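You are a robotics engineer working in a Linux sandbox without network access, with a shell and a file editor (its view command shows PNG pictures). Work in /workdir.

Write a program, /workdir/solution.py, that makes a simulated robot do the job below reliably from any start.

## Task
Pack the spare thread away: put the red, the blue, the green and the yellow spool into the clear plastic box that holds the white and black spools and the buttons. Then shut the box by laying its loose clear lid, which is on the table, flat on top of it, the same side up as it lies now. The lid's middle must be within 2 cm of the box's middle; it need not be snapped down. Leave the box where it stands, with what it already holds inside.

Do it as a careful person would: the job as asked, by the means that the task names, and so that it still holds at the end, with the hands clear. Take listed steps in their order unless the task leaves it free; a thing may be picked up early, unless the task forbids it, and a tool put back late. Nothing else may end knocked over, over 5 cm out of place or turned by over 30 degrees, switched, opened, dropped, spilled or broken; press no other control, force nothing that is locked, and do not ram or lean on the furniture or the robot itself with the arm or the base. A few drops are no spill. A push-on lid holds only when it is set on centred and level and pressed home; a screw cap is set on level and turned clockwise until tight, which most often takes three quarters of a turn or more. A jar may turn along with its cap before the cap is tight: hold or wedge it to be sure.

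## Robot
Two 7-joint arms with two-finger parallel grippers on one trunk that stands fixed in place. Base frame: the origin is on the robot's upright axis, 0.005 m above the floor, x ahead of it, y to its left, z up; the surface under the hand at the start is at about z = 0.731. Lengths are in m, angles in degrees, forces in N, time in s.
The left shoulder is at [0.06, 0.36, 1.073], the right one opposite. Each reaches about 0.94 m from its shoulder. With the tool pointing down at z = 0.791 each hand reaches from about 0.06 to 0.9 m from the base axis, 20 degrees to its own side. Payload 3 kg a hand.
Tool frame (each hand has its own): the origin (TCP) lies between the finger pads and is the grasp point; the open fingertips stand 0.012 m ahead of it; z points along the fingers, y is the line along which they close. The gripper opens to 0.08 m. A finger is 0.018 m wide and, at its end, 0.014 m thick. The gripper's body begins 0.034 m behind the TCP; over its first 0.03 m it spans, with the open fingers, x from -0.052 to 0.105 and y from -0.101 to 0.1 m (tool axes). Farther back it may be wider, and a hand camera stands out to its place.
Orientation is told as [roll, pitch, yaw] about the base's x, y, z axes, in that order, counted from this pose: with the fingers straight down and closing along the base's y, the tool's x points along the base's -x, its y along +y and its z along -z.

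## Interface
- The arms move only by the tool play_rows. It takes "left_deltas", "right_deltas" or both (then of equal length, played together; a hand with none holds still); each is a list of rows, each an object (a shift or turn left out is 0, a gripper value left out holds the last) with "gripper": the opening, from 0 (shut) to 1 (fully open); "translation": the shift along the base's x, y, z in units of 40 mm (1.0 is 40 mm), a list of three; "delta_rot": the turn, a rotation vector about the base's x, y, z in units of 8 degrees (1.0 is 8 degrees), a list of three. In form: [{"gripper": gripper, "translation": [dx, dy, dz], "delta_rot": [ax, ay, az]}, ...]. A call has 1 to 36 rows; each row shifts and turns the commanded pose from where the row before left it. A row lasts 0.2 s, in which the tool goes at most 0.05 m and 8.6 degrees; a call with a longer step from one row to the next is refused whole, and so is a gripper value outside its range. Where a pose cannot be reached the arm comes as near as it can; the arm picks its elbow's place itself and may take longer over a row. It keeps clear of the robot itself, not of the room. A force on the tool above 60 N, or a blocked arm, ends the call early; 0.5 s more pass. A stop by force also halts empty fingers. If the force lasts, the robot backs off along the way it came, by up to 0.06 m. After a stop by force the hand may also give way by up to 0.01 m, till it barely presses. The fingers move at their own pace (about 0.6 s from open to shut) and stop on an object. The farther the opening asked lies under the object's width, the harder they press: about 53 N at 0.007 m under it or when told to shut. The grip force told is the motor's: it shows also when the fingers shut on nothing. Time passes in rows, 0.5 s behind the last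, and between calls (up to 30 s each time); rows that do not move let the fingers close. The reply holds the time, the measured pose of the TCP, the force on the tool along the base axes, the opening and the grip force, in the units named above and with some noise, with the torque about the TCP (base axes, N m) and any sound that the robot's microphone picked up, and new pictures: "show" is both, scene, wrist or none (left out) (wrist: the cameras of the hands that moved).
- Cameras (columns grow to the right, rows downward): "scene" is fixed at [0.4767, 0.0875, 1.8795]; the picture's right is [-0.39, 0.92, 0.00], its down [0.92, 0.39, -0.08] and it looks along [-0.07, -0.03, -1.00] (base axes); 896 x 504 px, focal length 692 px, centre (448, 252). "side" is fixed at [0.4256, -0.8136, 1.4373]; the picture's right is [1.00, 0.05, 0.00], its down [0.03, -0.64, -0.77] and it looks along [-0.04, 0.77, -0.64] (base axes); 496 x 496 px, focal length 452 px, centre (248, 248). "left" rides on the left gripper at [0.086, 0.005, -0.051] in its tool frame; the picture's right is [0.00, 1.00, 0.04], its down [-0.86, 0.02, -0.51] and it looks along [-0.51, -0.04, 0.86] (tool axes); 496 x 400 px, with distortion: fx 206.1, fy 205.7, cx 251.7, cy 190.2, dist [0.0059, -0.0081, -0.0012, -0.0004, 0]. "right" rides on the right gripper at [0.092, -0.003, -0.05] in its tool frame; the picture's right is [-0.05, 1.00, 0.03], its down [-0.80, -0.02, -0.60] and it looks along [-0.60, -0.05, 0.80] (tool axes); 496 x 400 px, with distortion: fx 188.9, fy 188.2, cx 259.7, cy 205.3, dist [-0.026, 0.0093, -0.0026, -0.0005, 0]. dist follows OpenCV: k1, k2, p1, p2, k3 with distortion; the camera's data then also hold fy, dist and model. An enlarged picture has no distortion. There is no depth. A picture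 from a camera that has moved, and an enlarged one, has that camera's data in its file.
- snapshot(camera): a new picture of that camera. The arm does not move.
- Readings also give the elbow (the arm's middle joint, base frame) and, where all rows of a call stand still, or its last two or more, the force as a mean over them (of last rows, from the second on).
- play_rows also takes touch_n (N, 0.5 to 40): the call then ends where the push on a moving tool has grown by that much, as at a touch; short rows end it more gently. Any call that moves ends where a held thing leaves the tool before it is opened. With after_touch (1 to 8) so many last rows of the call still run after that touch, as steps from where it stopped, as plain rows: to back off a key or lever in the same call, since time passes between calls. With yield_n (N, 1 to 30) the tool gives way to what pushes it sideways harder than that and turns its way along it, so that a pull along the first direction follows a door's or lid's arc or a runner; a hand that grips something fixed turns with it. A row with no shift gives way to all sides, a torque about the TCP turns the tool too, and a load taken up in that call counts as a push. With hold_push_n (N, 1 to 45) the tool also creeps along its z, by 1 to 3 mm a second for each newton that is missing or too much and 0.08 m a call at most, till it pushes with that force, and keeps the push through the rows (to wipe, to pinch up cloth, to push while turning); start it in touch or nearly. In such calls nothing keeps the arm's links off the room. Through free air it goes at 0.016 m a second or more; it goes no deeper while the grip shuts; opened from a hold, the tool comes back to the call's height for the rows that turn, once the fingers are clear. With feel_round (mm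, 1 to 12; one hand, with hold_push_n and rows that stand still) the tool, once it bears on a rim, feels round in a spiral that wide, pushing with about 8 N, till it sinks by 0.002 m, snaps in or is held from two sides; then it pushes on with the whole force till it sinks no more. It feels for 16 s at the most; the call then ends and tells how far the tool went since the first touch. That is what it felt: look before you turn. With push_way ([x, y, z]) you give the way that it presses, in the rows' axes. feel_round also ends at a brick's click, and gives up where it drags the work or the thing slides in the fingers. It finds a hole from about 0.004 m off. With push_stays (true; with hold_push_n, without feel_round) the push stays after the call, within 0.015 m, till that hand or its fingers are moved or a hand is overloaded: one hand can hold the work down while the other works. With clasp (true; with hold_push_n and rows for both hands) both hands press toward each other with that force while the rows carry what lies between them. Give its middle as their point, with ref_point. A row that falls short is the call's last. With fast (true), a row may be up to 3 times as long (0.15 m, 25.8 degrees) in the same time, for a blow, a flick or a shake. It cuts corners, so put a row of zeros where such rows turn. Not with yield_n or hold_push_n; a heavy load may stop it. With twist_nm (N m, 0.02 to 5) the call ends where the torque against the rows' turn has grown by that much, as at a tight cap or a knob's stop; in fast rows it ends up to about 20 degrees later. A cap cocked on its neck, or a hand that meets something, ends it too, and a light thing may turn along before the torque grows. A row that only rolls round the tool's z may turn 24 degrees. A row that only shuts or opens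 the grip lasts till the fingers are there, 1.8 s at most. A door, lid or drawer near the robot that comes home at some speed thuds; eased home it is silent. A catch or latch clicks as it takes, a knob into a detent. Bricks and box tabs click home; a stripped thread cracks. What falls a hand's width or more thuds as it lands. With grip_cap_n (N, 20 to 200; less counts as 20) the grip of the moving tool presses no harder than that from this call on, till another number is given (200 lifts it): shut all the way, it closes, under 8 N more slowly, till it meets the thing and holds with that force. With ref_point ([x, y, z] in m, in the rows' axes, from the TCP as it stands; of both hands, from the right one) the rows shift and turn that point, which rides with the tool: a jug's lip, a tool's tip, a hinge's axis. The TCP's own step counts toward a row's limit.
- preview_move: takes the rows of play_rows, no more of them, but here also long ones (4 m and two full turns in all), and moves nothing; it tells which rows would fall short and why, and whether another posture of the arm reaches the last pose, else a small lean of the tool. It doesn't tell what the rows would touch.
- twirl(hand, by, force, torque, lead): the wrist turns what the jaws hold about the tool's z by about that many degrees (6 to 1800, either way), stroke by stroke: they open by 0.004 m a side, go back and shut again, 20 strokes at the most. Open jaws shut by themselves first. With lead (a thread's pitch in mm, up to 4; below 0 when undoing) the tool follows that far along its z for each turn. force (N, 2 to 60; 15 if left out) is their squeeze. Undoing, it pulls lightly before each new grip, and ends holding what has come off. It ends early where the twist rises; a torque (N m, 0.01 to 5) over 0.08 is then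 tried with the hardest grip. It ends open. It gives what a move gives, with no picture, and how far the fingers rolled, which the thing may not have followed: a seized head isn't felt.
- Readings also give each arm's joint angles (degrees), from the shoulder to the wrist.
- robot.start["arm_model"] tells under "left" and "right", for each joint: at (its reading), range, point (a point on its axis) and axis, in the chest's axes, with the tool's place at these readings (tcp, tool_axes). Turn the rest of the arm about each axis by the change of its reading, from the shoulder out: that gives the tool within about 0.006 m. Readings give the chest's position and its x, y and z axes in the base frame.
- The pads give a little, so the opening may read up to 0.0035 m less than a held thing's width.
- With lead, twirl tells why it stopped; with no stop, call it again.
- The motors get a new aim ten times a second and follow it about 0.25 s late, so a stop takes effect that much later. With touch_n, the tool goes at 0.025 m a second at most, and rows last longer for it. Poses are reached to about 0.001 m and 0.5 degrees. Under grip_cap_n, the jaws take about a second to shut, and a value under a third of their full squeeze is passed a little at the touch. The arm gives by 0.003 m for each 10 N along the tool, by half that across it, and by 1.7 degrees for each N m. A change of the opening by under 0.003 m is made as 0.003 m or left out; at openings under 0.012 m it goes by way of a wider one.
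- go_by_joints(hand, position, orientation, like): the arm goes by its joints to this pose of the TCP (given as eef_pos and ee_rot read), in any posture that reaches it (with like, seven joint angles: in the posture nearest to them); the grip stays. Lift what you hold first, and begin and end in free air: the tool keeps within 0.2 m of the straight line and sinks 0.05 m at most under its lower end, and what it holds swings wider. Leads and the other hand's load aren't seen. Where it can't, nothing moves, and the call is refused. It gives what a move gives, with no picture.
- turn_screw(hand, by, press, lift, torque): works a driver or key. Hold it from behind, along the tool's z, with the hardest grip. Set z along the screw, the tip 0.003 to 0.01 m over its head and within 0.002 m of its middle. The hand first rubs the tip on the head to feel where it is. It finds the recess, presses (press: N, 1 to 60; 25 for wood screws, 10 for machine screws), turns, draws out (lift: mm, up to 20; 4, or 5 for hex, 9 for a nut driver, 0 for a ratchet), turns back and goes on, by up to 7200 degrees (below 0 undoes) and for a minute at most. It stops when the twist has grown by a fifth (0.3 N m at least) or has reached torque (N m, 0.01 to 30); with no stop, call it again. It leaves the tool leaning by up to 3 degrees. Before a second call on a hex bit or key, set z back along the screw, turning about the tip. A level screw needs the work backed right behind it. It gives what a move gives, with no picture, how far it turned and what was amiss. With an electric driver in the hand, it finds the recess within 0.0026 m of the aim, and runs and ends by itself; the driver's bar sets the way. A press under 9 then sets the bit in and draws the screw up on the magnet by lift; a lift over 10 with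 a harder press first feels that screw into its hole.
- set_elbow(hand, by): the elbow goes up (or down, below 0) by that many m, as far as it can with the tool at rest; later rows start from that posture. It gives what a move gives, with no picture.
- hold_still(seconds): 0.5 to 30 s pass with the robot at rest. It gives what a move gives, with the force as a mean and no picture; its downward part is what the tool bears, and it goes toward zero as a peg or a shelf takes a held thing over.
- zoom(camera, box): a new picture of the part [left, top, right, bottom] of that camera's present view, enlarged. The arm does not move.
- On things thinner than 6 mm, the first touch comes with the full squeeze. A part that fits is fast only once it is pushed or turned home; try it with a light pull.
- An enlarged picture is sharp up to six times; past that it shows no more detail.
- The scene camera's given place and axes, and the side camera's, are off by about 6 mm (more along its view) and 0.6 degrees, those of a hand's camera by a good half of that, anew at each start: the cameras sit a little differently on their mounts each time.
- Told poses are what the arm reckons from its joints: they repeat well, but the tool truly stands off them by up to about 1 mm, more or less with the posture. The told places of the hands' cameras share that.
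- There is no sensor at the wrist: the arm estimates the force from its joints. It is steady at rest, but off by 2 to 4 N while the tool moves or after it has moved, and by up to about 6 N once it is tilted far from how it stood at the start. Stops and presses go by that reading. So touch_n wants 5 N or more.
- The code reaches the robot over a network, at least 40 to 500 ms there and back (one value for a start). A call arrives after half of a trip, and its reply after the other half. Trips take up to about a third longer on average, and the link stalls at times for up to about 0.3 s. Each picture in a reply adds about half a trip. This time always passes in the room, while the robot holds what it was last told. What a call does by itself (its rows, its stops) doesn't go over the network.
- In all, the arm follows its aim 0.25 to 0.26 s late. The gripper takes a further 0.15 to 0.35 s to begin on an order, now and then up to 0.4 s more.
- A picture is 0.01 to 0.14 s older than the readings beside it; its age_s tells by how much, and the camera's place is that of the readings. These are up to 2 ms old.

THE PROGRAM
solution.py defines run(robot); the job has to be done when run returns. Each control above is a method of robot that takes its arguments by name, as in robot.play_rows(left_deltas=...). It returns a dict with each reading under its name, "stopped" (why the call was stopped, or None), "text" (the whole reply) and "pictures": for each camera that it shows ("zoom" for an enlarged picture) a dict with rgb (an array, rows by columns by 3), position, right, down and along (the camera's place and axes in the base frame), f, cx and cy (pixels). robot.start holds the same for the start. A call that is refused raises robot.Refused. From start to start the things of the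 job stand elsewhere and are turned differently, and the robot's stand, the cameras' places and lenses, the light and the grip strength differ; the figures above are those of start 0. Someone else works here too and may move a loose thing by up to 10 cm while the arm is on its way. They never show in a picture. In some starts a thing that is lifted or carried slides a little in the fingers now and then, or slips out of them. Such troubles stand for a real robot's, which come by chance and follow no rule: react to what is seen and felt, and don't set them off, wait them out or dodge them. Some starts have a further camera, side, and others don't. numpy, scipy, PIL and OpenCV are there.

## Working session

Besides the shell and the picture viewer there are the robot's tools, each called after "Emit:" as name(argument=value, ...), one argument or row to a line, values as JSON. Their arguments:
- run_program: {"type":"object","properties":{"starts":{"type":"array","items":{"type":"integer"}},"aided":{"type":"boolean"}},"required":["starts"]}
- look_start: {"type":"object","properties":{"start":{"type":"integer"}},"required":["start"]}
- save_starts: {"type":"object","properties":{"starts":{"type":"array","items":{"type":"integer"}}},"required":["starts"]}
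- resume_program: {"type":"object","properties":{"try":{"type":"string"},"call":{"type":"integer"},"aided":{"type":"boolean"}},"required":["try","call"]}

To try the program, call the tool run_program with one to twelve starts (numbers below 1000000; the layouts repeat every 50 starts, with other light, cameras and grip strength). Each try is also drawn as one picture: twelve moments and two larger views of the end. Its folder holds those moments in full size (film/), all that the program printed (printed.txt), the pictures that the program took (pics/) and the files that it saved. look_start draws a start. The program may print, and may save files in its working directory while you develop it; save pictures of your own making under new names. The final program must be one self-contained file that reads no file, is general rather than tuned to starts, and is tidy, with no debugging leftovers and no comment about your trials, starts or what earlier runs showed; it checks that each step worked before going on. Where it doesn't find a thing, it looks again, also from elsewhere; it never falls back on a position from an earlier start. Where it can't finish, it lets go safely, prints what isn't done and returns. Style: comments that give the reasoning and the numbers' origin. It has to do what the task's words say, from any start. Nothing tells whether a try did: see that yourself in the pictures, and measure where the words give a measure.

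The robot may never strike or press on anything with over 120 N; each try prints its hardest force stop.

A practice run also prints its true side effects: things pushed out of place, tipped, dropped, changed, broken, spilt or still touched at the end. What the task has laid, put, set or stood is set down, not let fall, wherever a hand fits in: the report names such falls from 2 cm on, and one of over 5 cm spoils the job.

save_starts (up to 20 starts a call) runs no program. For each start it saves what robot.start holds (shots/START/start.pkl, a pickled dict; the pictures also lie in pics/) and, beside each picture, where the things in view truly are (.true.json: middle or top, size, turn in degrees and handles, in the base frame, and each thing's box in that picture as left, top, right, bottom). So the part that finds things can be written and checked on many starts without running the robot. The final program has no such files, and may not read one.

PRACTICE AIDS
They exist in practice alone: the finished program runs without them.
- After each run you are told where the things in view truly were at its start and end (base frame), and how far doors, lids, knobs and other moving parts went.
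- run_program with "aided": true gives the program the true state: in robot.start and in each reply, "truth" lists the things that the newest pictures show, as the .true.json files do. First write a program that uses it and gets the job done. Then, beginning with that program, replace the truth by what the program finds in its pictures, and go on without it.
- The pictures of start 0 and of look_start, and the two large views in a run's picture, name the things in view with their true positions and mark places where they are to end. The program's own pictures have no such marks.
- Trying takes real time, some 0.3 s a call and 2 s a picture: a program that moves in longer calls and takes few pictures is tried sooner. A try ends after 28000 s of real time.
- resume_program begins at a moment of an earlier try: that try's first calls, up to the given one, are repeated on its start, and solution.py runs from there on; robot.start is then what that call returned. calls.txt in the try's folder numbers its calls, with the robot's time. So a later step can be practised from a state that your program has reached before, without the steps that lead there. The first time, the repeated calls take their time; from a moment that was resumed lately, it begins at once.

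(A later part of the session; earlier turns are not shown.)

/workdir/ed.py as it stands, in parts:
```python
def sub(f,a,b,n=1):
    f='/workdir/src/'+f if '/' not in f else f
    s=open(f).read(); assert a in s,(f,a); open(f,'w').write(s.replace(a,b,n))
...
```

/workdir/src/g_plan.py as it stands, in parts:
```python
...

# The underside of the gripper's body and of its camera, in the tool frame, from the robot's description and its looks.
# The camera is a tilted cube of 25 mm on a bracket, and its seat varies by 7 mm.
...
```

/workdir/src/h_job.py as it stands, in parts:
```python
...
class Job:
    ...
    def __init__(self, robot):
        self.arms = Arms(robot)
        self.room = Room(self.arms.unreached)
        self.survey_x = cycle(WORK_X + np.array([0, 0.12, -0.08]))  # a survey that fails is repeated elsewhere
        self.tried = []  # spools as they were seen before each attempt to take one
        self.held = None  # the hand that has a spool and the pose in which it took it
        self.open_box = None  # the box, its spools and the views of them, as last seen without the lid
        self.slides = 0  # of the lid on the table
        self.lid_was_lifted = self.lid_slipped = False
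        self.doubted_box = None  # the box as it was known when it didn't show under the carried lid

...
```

```bash
cd /workdir && python - <<'E'
from ed import *
sub('src/h_job.py','np.array([0, 0.12, -0.08])','np.array([0, -0.08, 0.05])')
sub('src/g_plan.py',"# The underside of the gripper's body and of its camera, in the tool frame, from the robot's description and its looks.","# The underside of the gripper's body and of its camera, in the tool frame, within the robot's stated outline.")
E
./build.sh && awk 'length>120' solution.py | head; cmp <(cat src/*.py) solution.py && cat src/a_geom.py src/b_calib.py src/c_colour.py
```

```text
"""Pack the red, blue, green and yellow spool into the clear box and lay the lid on it.

1. Survey. The cameras' told places are off by more than a spool allows. The grain of the table top, seen by
   all of them, gives their mounting errors and the table's height.
2. Spools. Each is taken by its top, stood on a free spot of the box's floor, and then looked for in the box.
3. Lid. It is wider than a gripper opens and too flat to be pinched, so both hands clasp it between them.
   Where they lack room or reach for that, one hand first slides it along the table.

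A step that doesn't show its result raises Trouble. The job then looks at the table anew and goes on from
what it finds. Lengths are in metres, angles in degrees and forces in newtons.
"""
from collections import namedtuple
from itertools import cycle, islice, product
from operator import itemgetter

import cv2
import numpy as np
from scipy import ndimage
from scipy.optimize import least_squares
from scipy.spatial.transform import Rotation

# The robot, from its description.
HANDS = ("left", "right")
OTHER = {"left": "right", "right": "left"}
SIDE = {"left": 1, "right": -1}
SHOULDER = {hand: np.array([0.06, 0.36 * SIDE[hand], 1.073]) for hand in HANDS}
DOWN = np.diag([-1.0, 1.0, -1.0])  # tool axes at roll = pitch = yaw = 0
UP = np.array([0.0, 0.0, 1.0])
CAMERA_ON_TOOL = np.array([0.09, 0.0, -0.05])
OPEN = 0.08  # the gripper's full opening
EASY_REACH = 0.69  # from shoulder to wrist: 3 cm short of the straight arm

GRIP_FORCE = 35  # ample for a spool of a few grams, and short of the full squeeze
CLASP_FORCE = 20  # on the lid's edges: well over the 4 N by which the force estimate may be off
TAKING_PLAY = 0.022  # of the fingers round a spool: 11 mm a side, several times the cameras' error
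RELEASE_PLAY = 0.010  # less in the box, where room is short and the spool is already centred
WORK_X = 0.52  # the middle of the strip of table that the hands reach, and so where the search is aimed

# The things keep their proportions while their sizes vary, so their measures are shares of their length.
Shape = namedtuple("Shape", "width height")
BOX = Shape(width=0.682, height=0.341)  # 220 x 150 x 75 mm
LID = Shape(width=0.692, height=0.040)  # 225 x 156 x 9 mm
CORNER = 0.07  # the rounded corners
LID_TO_BOX = 1.022  # the lid's skirt goes round the rim
BOX_LENGTHS = np.linspace(0.196, 0.244, 13)  # 0.22 m, give or take the stated 8 percent and some more
BOX_FLOOR = 0.004  # its thickness
SPOOL_HEIGHT = 0.227  # 50 mm beside a box of 220 mm
SPOOL_RADIUS = 0.25  # of the spool's height
SOMETHING_DARK = 2e-4  # half the area of the black spool's top; the box has more in it and the lid has less

WOOD_TINT = np.array([0.09, 0.33])  # of the pale table top under white light; see tint()
# The three main directions in which the wood's (logarithmic) colour varies, each divided by how much it does.
UNLIKE_GRAIN = np.array([[0.6, -0.78, 0.19], [-0.63, -0.32, 0.71], [0.49, 0.54, 0.68]]) / [[0.007], [0.015], [0.07]]
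# Each thread's first hue, span of hues and least strength of tint. Yellow has the wood's hue but is much stronger.
THREADS = {"red": (-30, 82, 0.3), "blue": (215, 85, 0.17), "green": (115, 85, 0.17), "yellow": (58, 47, 0.52)}


# ---------------------------------------------------------------- geometry

def turn(axis, degrees):
    return Rotation.from_euler(axis, degrees, degrees=True).as_matrix()


def turn2(degrees):
    c, s = np.cos(np.radians(degrees)), np.sin(np.radians(degrees))
    return np.array([[c, -s], [s, c]])


def tool_axes(yaw, pitch=0.0):
    """Fingers down, the camera on the side opposite to `yaw`; a pitch below 0 leans the hand that way."""
    return turn("z", yaw) @ turn("y", pitch) @ DOWN


def at_height(xy, z):
    xy = np.asarray(xy, float)[..., :2]
    return np.concatenate([xy, np.full(xy.shape[:-1] + (1,), z)], -1)


def ring(n):
    a = np.arange(n) * 2 * np.pi / n
    return np.c_[np.cos(a), np.sin(a)]


def length(v):
    return np.linalg.norm(v, axis=-1)


def rectangle_distance(xy, centre, yaw, half):
    over = np.abs((np.asarray(xy) - centre) @ turn2(yaw)) - half
    return length(np.maximum(over, 0)) + np.minimum(over.max(-1), 0)


def vertex(before, peak, after):
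    """Where a parabola through three samples peaks, counted from the middle one."""
    return 0.5 * (before - after) / np.minimum(before - 2 * peak + after, -1e-9)


def smooth(image, sigma):
    return cv2.GaussianBlur(image.astype(np.float32), (0, 0), sigma)


class Grid:
    """A level patch of the room as a picture: rows run along x, columns along y."""

    def __init__(self, centre, half, cell):
        self.cell = cell
        n = np.round(np.broadcast_to(half, 2) / cell).astype(int)
        self.origin = np.asarray(centre, float)[:2] - n * cell
        self.xy = self.origin + cell * np.moveaxis(np.indices(2 * n + 1), 0, -1)

    def read(self, image, xy):
        index = (np.asarray(xy) - self.origin) / self.cell
        return ndimage.map_coordinates(image, np.moveaxis(index, -1, 0), order=1, output=np.float32)


class View:
    """An undistorted picture. `mount` is the camera's mounting error (turn, shift), which all
    pictures of that camera share and which the calibration changes in place."""

    def __init__(self, picture, mount):
        self.rgb = picture["rgb"].astype(np.float32)
        self.focal, self.centre = picture["f"], np.array([picture["cx"], picture["cy"]]) - 0.5
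        self.told_axes = np.array([picture["right"], picture["down"], picture["along"]]).T
        self.told_place = np.array(picture["position"])
        self.mount = mount

    @property
    def axes(self):
        return self.told_axes @ cv2.Rodrigues(self.mount[:3])[0]

    @property
    def place(self):
        return self.told_place + self.told_axes @ self.mount[3:]

    def pixel(self, points):
        q = (points - self.place) @ self.axes
        return q[..., :2] / np.maximum(q[..., 2:], 1e-3) * self.focal + self.centre

    def on_plane(self, pixels, z):
        ray = at_height((pixels - self.centre) / self.focal, 1.0) @ self.axes.T
        return self.place[:2] + ray[..., :2] * (z - self.place[2]) / ray[..., 2:]

    def shows(self, pixels):
        return np.all((pixels >= 1) & (pixels <= np.array(self.rgb.shape[1::-1]) - 2), -1)

    def from_above(self, grid, z):
        """The picture laid on the plane at height z, and the mask of what it covers."""
        pixels = self.pixel(at_height(grid.xy, z)).astype(np.float32)
        blur = 0.4 * grid.cell * self.focal / (self.place[2] - z)  # against aliasing
        rgb = cv2.GaussianBlur(self.rgb, (0, 0), blur) if blur > 0.5 else self.rgb
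        return cv2.remap(rgb, pixels, None, cv2.INTER_LINEAR, borderMode=cv2.BORDER_REPLICATE), self.shows(pixels)


# ------------------------------------------------------------- calibration

def grain(view, grid, z):
    """The fine pattern of the plane, free of light and shade; clipped so that clutter doesn't outweigh wood."""
    rgb, covered = view.from_above(grid, z)
    grey = np.log(rgb.mean(-1) + 10)
    return np.clip(smooth(grey, 1) - smooth(grey, 4), -0.04, 0.04) * covered, covered, rgb


def rough_table_height(scene, hand, centre):
    """The height at which two cameras see the same pattern, allowing 3 cm for their mounting errors."""
    inner, outer = Grid(centre, 0.21, 0.003), Grid(centre, 0.24, 0.003)
    heights = hand.place[2] - np.arange(0.16, 0.62, 0.005)  # from just under the fingers to a low table
    likeness = [cv2.matchTemplate(grain(scene, outer, z)[0], grain(hand, inner, z)[0], cv2.TM_CCORR_NORMED).max()
                for z in heights]
    return heights[np.argmax(likeness)], max(likeness)


def tie_points(a, b, centre, z, slack):
    """Pixels of two views that show the same bit of bare wood, sought `slack` mm around."""
    grid, r = Grid(centre, 0.26, 0.001), 22  # a patch of 45 mm holds several lines of the grain
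    (grain_a, has_a, rgb), (grain_b, has_b, _) = grain(a, grid, z), grain(b, grid, z)
    if (has_a & has_b).mean() < 0.03:
        return np.zeros((0, 2)), np.zeros((0, 2))
    usable = ndimage.minimum_filter(has_a & has_b, 2 * r + 1)
    bare = is_wood(smooth(rgb, 1.2), wood_colour(rgb[has_a & has_b]), 0.6, 0.06)
    usable &= ndimage.uniform_filter(bare.astype(np.float32), 2 * r + 1) > 0.99
    pairs, far = [], r + slack
    for i in range(far, len(usable) - far, r):
        for j in range(far, len(usable) - far, r):
            if not usable[i, j]:
                continue
            match = cv2.matchTemplate(grain_b[i - far:i + far + 1, j - far:j + far + 1],
                                      grain_a[i - r:i + r + 1, j - r:j + r + 1], cv2.TM_CCOEFF_NORMED)
            u, v = np.unravel_index(match.argmax(), match.shape)
            if match[u, v] > 0.45 and 0 < u < 2 * slack and 0 < v < 2 * slack:  # a true peak, and beyond chance
                shift = np.array([u + vertex(*match[u - 1:u + 2, v]), v + vertex(*match[u, v - 1:v + 2])]) - slack
                pairs.append((grid.xy[i, j], grid.xy[i, j] + shift * grid.cell))
    pairs = at_height(np.reshape(pairs, (-1, 2, 2)), z)
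    return a.pixel(pairs[:, 0]), b.pixel(pairs[:, 1])


def calibrate(pairs, mounts, z):
    """Adjust the mounts and the table's height till all pairs (view, view, place) agree on the wood.

    The hand cameras look from several known poses, which ties everything to the arms' own frame.
    Gives the height and, for each pair, the number of ties that agree within a millimetre."""
    names = list(mounts)
    # Stated mounting errors: 0.6 degrees and 6 mm (more along the view), a good half of that on the hands.
    spread = np.concatenate([np.array([0.01, 0.01, 0.01, 0.006, 0.006, 0.012]) * (0.6 if n in HANDS else 1)
                             for n in names])
    x = np.concatenate([mounts[n] for n in names] + [[z]])

    def gaps(x):
        for k, name in enumerate(names):
            mounts[name][:] = x[6 * k:6 * k + 6]
        return [a.on_plane(pa, x[-1]) - b.on_plane(pb, x[-1]) for (a, b, _), (pa, pb) in zip(pairs, ties)]

    # At the scene camera's distance those errors come to about 12 mm, and the first search allows thrice that.
    for slack, scales in ((36, (0.01, 0.003, 0.001)), (5, (0.001, 0.0006))):
        ties = [tie_points(a, b, centre, x[-1], slack) for a, b, centre in pairs]
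        for scale in scales:
            # False matches lose their weight step by step. The ties of one picture share the arm's
            # error of up to a millimetre, so each counts as if it were good to only 2 mm.
            weight = 1 / np.sqrt(1 + (length(np.concatenate(gaps(x))) / scale) ** 2)[:, None] / 0.002
            x = least_squares(lambda x: np.r_[(np.concatenate(gaps(x)) * weight).ravel(), x[:-1] / spread],
                              x, x_scale=0.01, max_nfev=6).x
        agreeing = [int((length(g) < 0.001).sum()) for g in gaps(x)]
    return x[-1], agreeing


# ------------------------------------------------------------------ colour

def tint(rgb):
    """Colour without brightness: (red against green, yellow against blue) of the logarithms."""
    r, g, b = np.moveaxis(np.log(rgb + 8), -1, 0)
    return np.stack([(r - g) / 2 ** 0.5, (r + g - 2 * b) / 6 ** 0.5], -1)


def wood_colour(pixels):
    """The table top's colour: brighter than the floor, and yellower than the white arms or anything clear."""
    pixels = pixels.reshape(-1, 3)[::5]
    pixels = pixels[pixels.mean(-1) >= 0.55 * np.percentile(pixels.mean(-1), 80)]
    yellow = tint(pixels)[:, 1]
    low, high = np.percentile(yellow, [55, 85])
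    return np.median(pixels[(yellow >= low) & (yellow <= high)], 0)


def saturation(rgb, wood):
    """How much of the wood's tint a pixel has: 1 for bare wood, 0 for grey."""
    return tint(rgb) @ tint(wood) / length(tint(wood)) ** 2


def is_wood(rgb, wood, palest, hue_slack):
    """Wood has one hue however it is lit. Clear plastic makes it paler and adds a little of the room's colour."""
    share = saturation(rgb, wood)
    off_hue = length(tint(rgb) - share[..., None] * tint(wood))
    return (off_hue < hue_slack) & (share > palest) & (share < 1.7) & (rgb.mean(-1) > 0.5 * wood.mean())
```

```bash
cd /workdir && cat src/d_clear.py src/e_spools.py
```

```text
# ------------------------------------------------- the clear box and its lid

class Slab:
    """An upright rounded rectangle: the box or the lid. `yaw` is the direction of its long sides."""

    def __init__(self, shape, centre, yaw, size, foot):
        self.shape, self.centre, self.yaw, self.size, self.foot = shape, np.array(centre, float), yaw, size, foot
        self.half = size * np.array([0.5, 0.5 * shape.width])
        self.top = foot + size * shape.height

    def moved(self, centre, yaw=None, foot=None):
        return Slab(self.shape, centre, self.yaw if yaw is None else yaw, self.size,
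                    self.foot if foot is None else foot)

    def is_at(self, other, within):
        """Whether the middles are that close, and the turn between the two moves no end farther either."""
        return max(length(self.centre - other.centre), abs(np.radians(self.yaw - other.yaw)) * self.half[0]) < within

    def distance(self, xy):
        """From the outline; below 0 inside."""
        return rectangle_distance(xy, self.centre, self.yaw, self.half)

    def side(self, k, share, eye):
        """Points (`share` from -1 to 1) on the straight part of side k's silhouette as seen from `eye`,
        the outward normal, and whether that silhouette is the upper edge rather than the foot."""
        normal, along = turn2(self.yaw + 90 * k).T
        out, across = self.half[k % 2], self.half[1 - k % 2] - CORNER * self.size
        upper = (eye[:2] - self.centre) @ normal < out
        xy = self.centre + normal * out + np.outer(share * across, along)
        return at_height(xy, self.top - 0.001 if upper else self.foot + 0.001), at_height(normal, 0.0), upper


def veil(rgb):
    """Grows with each sheet of clear plastic: it adds more blue than red on wood, and more of both on dark things."""
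    logs = np.log(rgb + 8)
    return logs[..., 2] - 0.6 * logs[..., 0]


def unveiling(view, grid, z, before=None):
    """In the plane at height z: the way in which the veil thins, or the veil that was added since a view `before`.
    A sheet's edge takes about 0.008 a millimetre away; steeper edges count no more."""
    rgb, covered = view.from_above(grid, z)
    added = veil(smooth(rgb, 0.7)) - (veil(smooth(before.from_above(grid, z)[0], 0.7)) if before else 0)
    slope = -np.stack(np.gradient(added, grid.cell), -1)
    return slope * (covered / np.maximum(length(slope), 8))[..., None]


def paling(view, grid, z):
    """The same for a search among clutter, from the wood's tint alone. Also gives where wood shows, and the grey."""
    rgb, covered = view.from_above(grid, z)
    wood = wood_colour(rgb[covered] if covered.any() else rgb)
    wooden = is_wood(smooth(rgb, 0.7), wood, 0.2, 0.14) & covered
    slope = np.stack(np.gradient(np.log(np.clip(saturation(smooth(rgb, 1.2), wood), 0.2, 2))), -1)
    # The plastic takes 20 to 40 % of the tint away over about three cells.
    slope *= (ndimage.binary_erosion(wooden, iterations=2) / np.maximum(length(slope), 0.05))[..., None]
    return slope, wooden, rgb.mean(-1)


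def outline_match(slope, cell, half, yaw):
    """For each place, the mean outward slope along the straight parts of a rectangle round it."""
    r = int(length(half) / cell) + 1
    kernel = np.zeros((2 * r + 1, 2 * r + 1, 2), np.float32)
    for k, count in enumerate((60, 90, 60, 90)):  # 300 points, shared out by the sides' lengths
        normal, along = turn2(yaw + 90 * k).T
        points = half[k % 2] * normal + np.outer(np.linspace(-0.83, 0.83, count) * half[1 - k % 2], along)
        np.add.at(kernel, tuple(np.round(points / cell).astype(int).T + r), normal / 300)
    return sum(cv2.filter2D(np.float32(slope[..., i]), -1, kernel[..., i], borderType=cv2.BORDER_CONSTANT)
               for i in (0, 1))


def best_outlines(slope, grid, shape, sizes, yaws, foot):
    """(match from 0 to 1, slab) for the slabs whose outline the slopes follow, the best first."""
    best, choice = np.zeros(grid.xy.shape[:2]), np.zeros(grid.xy.shape)
    for yaw, size in product(yaws, sizes):
        match = outline_match(slope, grid.cell, Slab(shape, (0, 0), yaw, size, foot).half, yaw)
        choice[match > best] = yaw, size
        best = np.maximum(best, match)
    while best.max() > 0.2:
        peak = np.unravel_index(best.argmax(), best.shape)
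        yield best[peak], Slab(shape, grid.xy[peak], *choice[peak], foot)
        best[length(grid.xy - grid.xy[peak]) < 0.1] = 0  # a nearer one would overlap this one


def clear_candidates(view, grid, shape, sizes, foot):
    """Where a wide view may show the box or the lid, as (slab, dark area inside it), the likeliest first.
    Top and foot are matched together, which keeps the box's rim from being taken for its floor."""
    top = foot + shape.height * np.mean(sizes)
    slope, wooden, grey = paling(view, grid, top)
    slope = (slope + paling(view, grid, foot)[0]) / 2
    found = []
    for match, slab in islice(best_outlines(slope, grid, shape, sizes, range(0, 180, 4), foot), 5):
        inside = slab.distance(grid.xy) < -0.025
        dark = (grey[inside] < 0.55 * np.median(grey[inside])).sum() * grid.cell ** 2
        found.append((match * min(1, wooden[inside].mean() / 0.6), slab, dark))  # wood must show through
    return [entry[1:] for entry in sorted(found, key=itemgetter(0), reverse=True)]


def edge_near(view, points, normal):
    """The straight edge within 3.5 mm of a row of points: its ends, and its strength from 0 to 1.
    The box's walls may be paler or darker than the wood, so any colour step counts that is the same all along."""
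    step = 0.0005
    offsets = np.arange(-15, 16) * step  # 8 more at either end for the filter
    pixels = view.pixel(points[:, None] + offsets[:, None] * normal).astype(np.float32)
    shown = view.shows(pixels).all(1)
    if shown.mean() < 0.3:
        return None, 0.0
    strip = np.log(cv2.remap(view.rgb, pixels[shown], None, cv2.INTER_LINEAR) + 8) @ UNLIKE_GRAIN.T
    slope = ndimage.gaussian_filter(strip, (2, 1.6, 0), order=(0, 1, 0))
    slope = np.float32(slope / np.hypot(length(slope), 0.7)[..., None])  # a glint counts no more than a plain edge
    rows, columns = np.indices(slope.shape[:2], np.float32)
    tilt = np.linspace(-1, 1, len(rows), dtype=np.float32)[:, None]
    leans = np.arange(-4, 4.5, 0.5, dtype=np.float32)
    lines = length([cv2.remap(slope, columns + lean * tilt, rows, cv2.INTER_LINEAR).mean(0) for lean in leans])
    i, j = np.unravel_index(lines[:, 8:-8].argmax(), lines[:, 8:-8].shape)
    offset = offsets[j + 8] + step * (np.clip(vertex(*lines[i, j + 7:j + 10]), -1, 1) + leans[i] * np.array([-1, 1]))
    return points[shown][[0, -1]] + np.outer(offset, normal), float(lines[i, j + 8])


def fit_slab(slab, views):
    """Fit a slab that is known to about 3 mm to its edges in the views."""
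    edges = []
    for view, k in product(views, range(4)):
        points, normal, upper = slab.side(k, np.linspace(-1, 1, 120), view.place)
        ends, strength = edge_near(view, points, normal)
        if strength > 0.2:
            # The box's foot is rounded, so its silhouette there is only a hint.
            edges.append((view, k, view.pixel(ends), strength * (1 if upper or slab.shape is LID else 0.2)))

    def varied(mm):
        return Slab(slab.shape, slab.centre + mm[:2] / 1000, slab.yaw + mm[2] / 2, slab.size + mm[3] / 1000, slab.foot)

    def misses(mm):
        result = [0.01 * mm]  # what no edge tells stays as it was
        for view, k, pixels, weight in edges:
            (point,), normal, _ = varied(mm).side(k, np.zeros(1), view.place)
            result.append(1000 * weight * (view.on_plane(pixels, point[2]) - point[:2]) @ normal[:2])
        return np.concatenate(result)

    return varied(least_squares(misses, np.zeros(4), loss="soft_l1", f_scale=0.4).x)


def clear_thing_near(guess, views, sizes):
    """The box or the lid, measured in close views from above that were aimed at a guess, or None.
    The search goes by the level sheet, the box's floor or the lid's top, which is paler than the wood in any light."""
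    grid = Grid(guess.centre, 0.16, 0.0015)
    slope = np.mean([unveiling(view, grid, guess.foot if guess.shape is BOX else guess.top) for view in views], 0)
    found = best_outlines(slope, grid, guess.shape, sizes, guess.yaw + np.arange(-9, 10, 1.5), guess.foot)
    match, slab = next(found, (0, None))
    return fit_slab(slab, views) if match > 0.72 else None  # about three sides of the four


def lid_around(guess, views, before=(None, None)):
    """The lid within about 0.1 m of a guess, turned any way, or None. Given the same views from `before`
    it came there, only what has changed counts, so that the box's rim can't be taken for it."""
    grid = Grid(guess.centre, 0.2, 0.002)
    level = guess.top - 0.003  # seen aslant, the outline is partly that of the skirt's lower edge
    slope = np.mean([unveiling(view, grid, level, earlier) for view, earlier in zip(views, before)], 0)
    found = best_outlines(slope, grid, LID, [guess.size], guess.yaw + np.arange(-90, 90, 2), guess.foot)
    match, lid = next(found, (0, None))
    return lid if match > 0.55 else None  # over half the outline: fingers or the box may hide the rest


# ------------------------------------------------------------------ spools

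# `axis` is the direction in which a spool lies, or None when it stands. White and black have the colour None.
Spool = namedtuple("Spool", "colour xy axis")


def colour_masks(rgb, wood):
    """Where each thread's colour shows. The wood's known tint takes the camera's colour cast out."""
    true = tint(rgb) - tint(wood) + WOOD_TINT
    hue = np.degrees(np.arctan2(true[..., 1], true[..., 0]))
    return {name: ((hue - first) % 360 < span) & (length(true) > least)
            for name, (first, span, least) in THREADS.items()}


def standing_spools(view, grid, top, radius):
    """Even discs with a dark hole in the middle, in the plane of the spools' tops."""
    rgb, covered = view.from_above(grid, top)
    if covered.mean() < 0.02:
        return []
    rgb = smooth(rgb, 0.8)
    logs = np.moveaxis(np.log(rgb + 8), -1, 0)
    grey = logs.max(0)
    wood = wood_colour(rgb[covered])
    masks, wooden = colour_masks(rgb, wood), is_wood(rgb, wood, 0.3, 0.12)
    pit = smooth(grey, 5) - smooth(grey, 2)  # answers to dark spots about 7 mm across, like the hole
    found = []
    for xy in grid.xy[(pit > 0.08) & (pit == ndimage.maximum_filter(pit, 9)) & ndimage.minimum_filter(covered, 19)]:
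        patch = Grid(xy, 0.4 * radius, 0.0005).xy
        shade = grid.read(grey, patch)
        xy = patch[shade <= (shade.min() + np.percentile(shade, 80)) / 2].mean(0)
        hole, face = xy + 0.12 * radius * ring(6), xy + 0.6 * radius * ring(16)
        depth = grid.read(grey, face).min() - grid.read(grey, hole).max() - 0.5 * np.ptp(grid.read(grey, face))
        if depth < 0.2:  # a fifth darker than an even face; the wood's lines are fainter, and run on into the face
            continue
        # Behind a spool's top its colour ends. Round a knot in the wood or a chip on a board it goes on.
        behind = xy + 1.4 * radius * ring(24)[ring(24) @ (xy - view.place[:2]) >= 0]
        step = np.max([np.abs(grid.read(log, behind) - grid.read(log, face).mean()) for log in logs], 0)
        # Seen aslant the top pales, but then the side shows, between the top and the foot.
        foot = view.on_plane(view.pixel(at_height(xy, top - 4 * radius)), top)
        parts = [face] + [foot + 0.4 * radius * ring(16)] * bool(length(foot - xy) > 2.2 * radius)
        colour = next((name for part in parts for name in masks if grid.read(masks[name], part).mean() > 0.6), None)
        if colour:  # its hue in a much darker shade is another thing, such as brown furniture beyond the table
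            goes_on = grid.read(masks[colour], behind) * (step < 0.5)
            apart = goes_on.mean() <= 0.03 + 0.5 * grid.read(wooden, behind).mean()
        else:  # the white top can merge with a glare, but its hole is far darker than a knot
            apart = np.median(step) > 0.14 or depth > 0.5
        if apart:
            found.append(Spool(colour, xy, None))
    return found


def dark_spools(views, grid, top, radius):
    """Looking straight through the black spool's hole, a camera sees no dark spot in it. But its top is a dark disc
    on which the views agree, unlike the black button, which is smaller and lies lower."""
    dark = True
    for view in views:
        rgb, covered = view.from_above(grid, top)
        dark = dark & covered & (smooth(rgb, 1.5).mean(-1) < 0.55 * wood_colour(rgb[covered]).mean())
    depth = ndimage.distance_transform_edt(ndimage.binary_closing(dark, iterations=2)) * grid.cell
    cores, count = ndimage.label(depth > 0.75 * radius)
    return [Spool(None, grid.xy[cores == k + 1].mean(0), None) for k in range(count)]


def lying_spools(view, grid, table, height, expected):
    """Patches of a thread's colour with a spool's outline and wood all round. Tool handles are slimmer.
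    A colour that is `expected` here, having been seen or carried here, may also show in part."""
    radius = SPOOL_RADIUS * height
    rgb, covered = view.from_above(grid, table + 1.8 * radius)  # the level of the thread that shows best
    if covered.mean() < 0.02:
        return []
    wood, rgb = wood_colour(rgb[covered]), smooth(rgb, 0.8)
    wooden, found = is_wood(rgb, wood, 0.2, 0.14), []
    covered = ndimage.binary_erosion(covered)  # what the grid's border cuts off has no known outline either
    for name, mask in colour_masks(rgb, wood).items():
        patches, _ = ndimage.label(ndimage.binary_opening(mask & covered, iterations=3))
        areas = np.bincount(patches.ravel()) * grid.cell ** 2 / (2 * radius * height)
        for k in np.flatnonzero((areas > 0.35) & (areas < 1.5)):  # as shares of a spool's outline; a button has 0.3
            patch = patches == k
            spread, axes = np.linalg.eigh(np.cov(grid.xy[patch].T))
            wide, long = np.sqrt(12 * spread) / [2 * radius, height]  # the sides of a rectangle with that spread
            around = ndimage.binary_dilation(patch, iterations=14) & ~ndimage.binary_dilation(patch, iterations=6)
            # The flanks look pale, which narrows the patch, and an end face may lengthen it.
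            whole = 0.78 < long < 1.3 and 0.55 * long < wide < 1.2 and areas[k] > max(0.45, 0.94 * long * wide)
            on_wood = wooden[around].mean() * covered[around].all()
            if (whole and on_wood > 0.65) or (name in expected and long > 0.55 and on_wood > 0.4):
                found.append(Spool(name, grid.xy[patch].mean(0), np.degrees(np.arctan2(axes[1, 1], axes[0, 1]))))
    return found


def spools_in(view, grid, table, height, expected=()):
    """Standing and lying spools. Seen aslant, a standing spool has a lying one's outline too."""
    standing = standing_spools(view, grid, table + height, SPOOL_RADIUS * height)
    lying = lying_spools(view, grid, table, height, expected)
    return standing + [spool for spool in lying if not near(spool, standing, height)]


def near(spool, others, within):
    """Those of the others that have its colour and are at its place."""
    return [other for other in others if other.colour == spool.colour and length(other.xy - spool.xy) < within]


def same_lie(a, b):
    """Whether two sightings agree well enough for a grip planned on one to suit the other."""
    if a.axis is None or b.axis is None:
        return a.axis is b.axis and length(a.xy - b.xy) < 0.007
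    return abs((a.axis - b.axis + 90) % 180 - 90) <= 15 and length(a.xy - b.xy) < 0.009


def meeting_height(views, first, second, z):
    """The height, near z, at which two views' rays to the same spools' holes meet."""
    levels = z + np.linspace(-0.005, 0.005, 21)
    found = []
    for pair in [(a, b) for a in first for b in near(a, second, 0.005) if a.axis is None and b.axis is None]:
        a, b = (np.array([view.on_plane(view.pixel(at_height(spool.xy, z)), level) for level in levels])
                for view, spool in zip(views, pair))
        found.append(levels[length(a - b).argmin()])
    return np.median(found or [z])


def drift(spools, top, earlier, later):
    """How far the spools have moved, all alike and by up to 5 cm, between views from the same poses.
    Matching the pattern of their tops works through the lid too."""
    places = np.array([spool.xy for spool in spools])
    inner, outer = Grid(places.mean(0), 0.14, 0.002), Grid(places.mean(0), 0.19, 0.002)
    tops = length(inner.xy[:, :, None] - places).min(-1) < 0.017  # a top with a margin that takes in its edge
    match = sum(cv2.matchTemplate(grain(b, outer, top)[0], grain(a, inner, top)[0] * tops, cv2.TM_CCORR)
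                for a, b in zip(earlier, later))
    return outer.xy[np.unravel_index(match.argmax(), match.shape)] - inner.origin


def litter_in(slab, views, margin):
    """The points inside the box or the lid that no view shows bare, and their share of all points there.
    Glare and shadows move with the camera; buttons don't."""
    grid = Grid(slab.centre, 0.14, 0.002)
    litter = inside = slab.distance(grid.xy) < -margin
    for view in views:
        rgb = smooth(view.from_above(grid, slab.foot + BOX_FLOOR)[0], 0.7)
        bare = cv2.medianBlur(rgb.astype(np.uint8), 25).astype(np.float32)  # over 5 cm; a button is 2 cm across
        contrast = np.abs(np.log((rgb + 8) / (bare + 8))).max(-1) + length(tint(rgb) - tint(bare))
        litter = litter & (contrast > 0.1)  # three times that of the wood's grain
    litter = ndimage.binary_opening(litter, iterations=2)
    return grid.xy[litter], litter.sum() / inside.sum()
```

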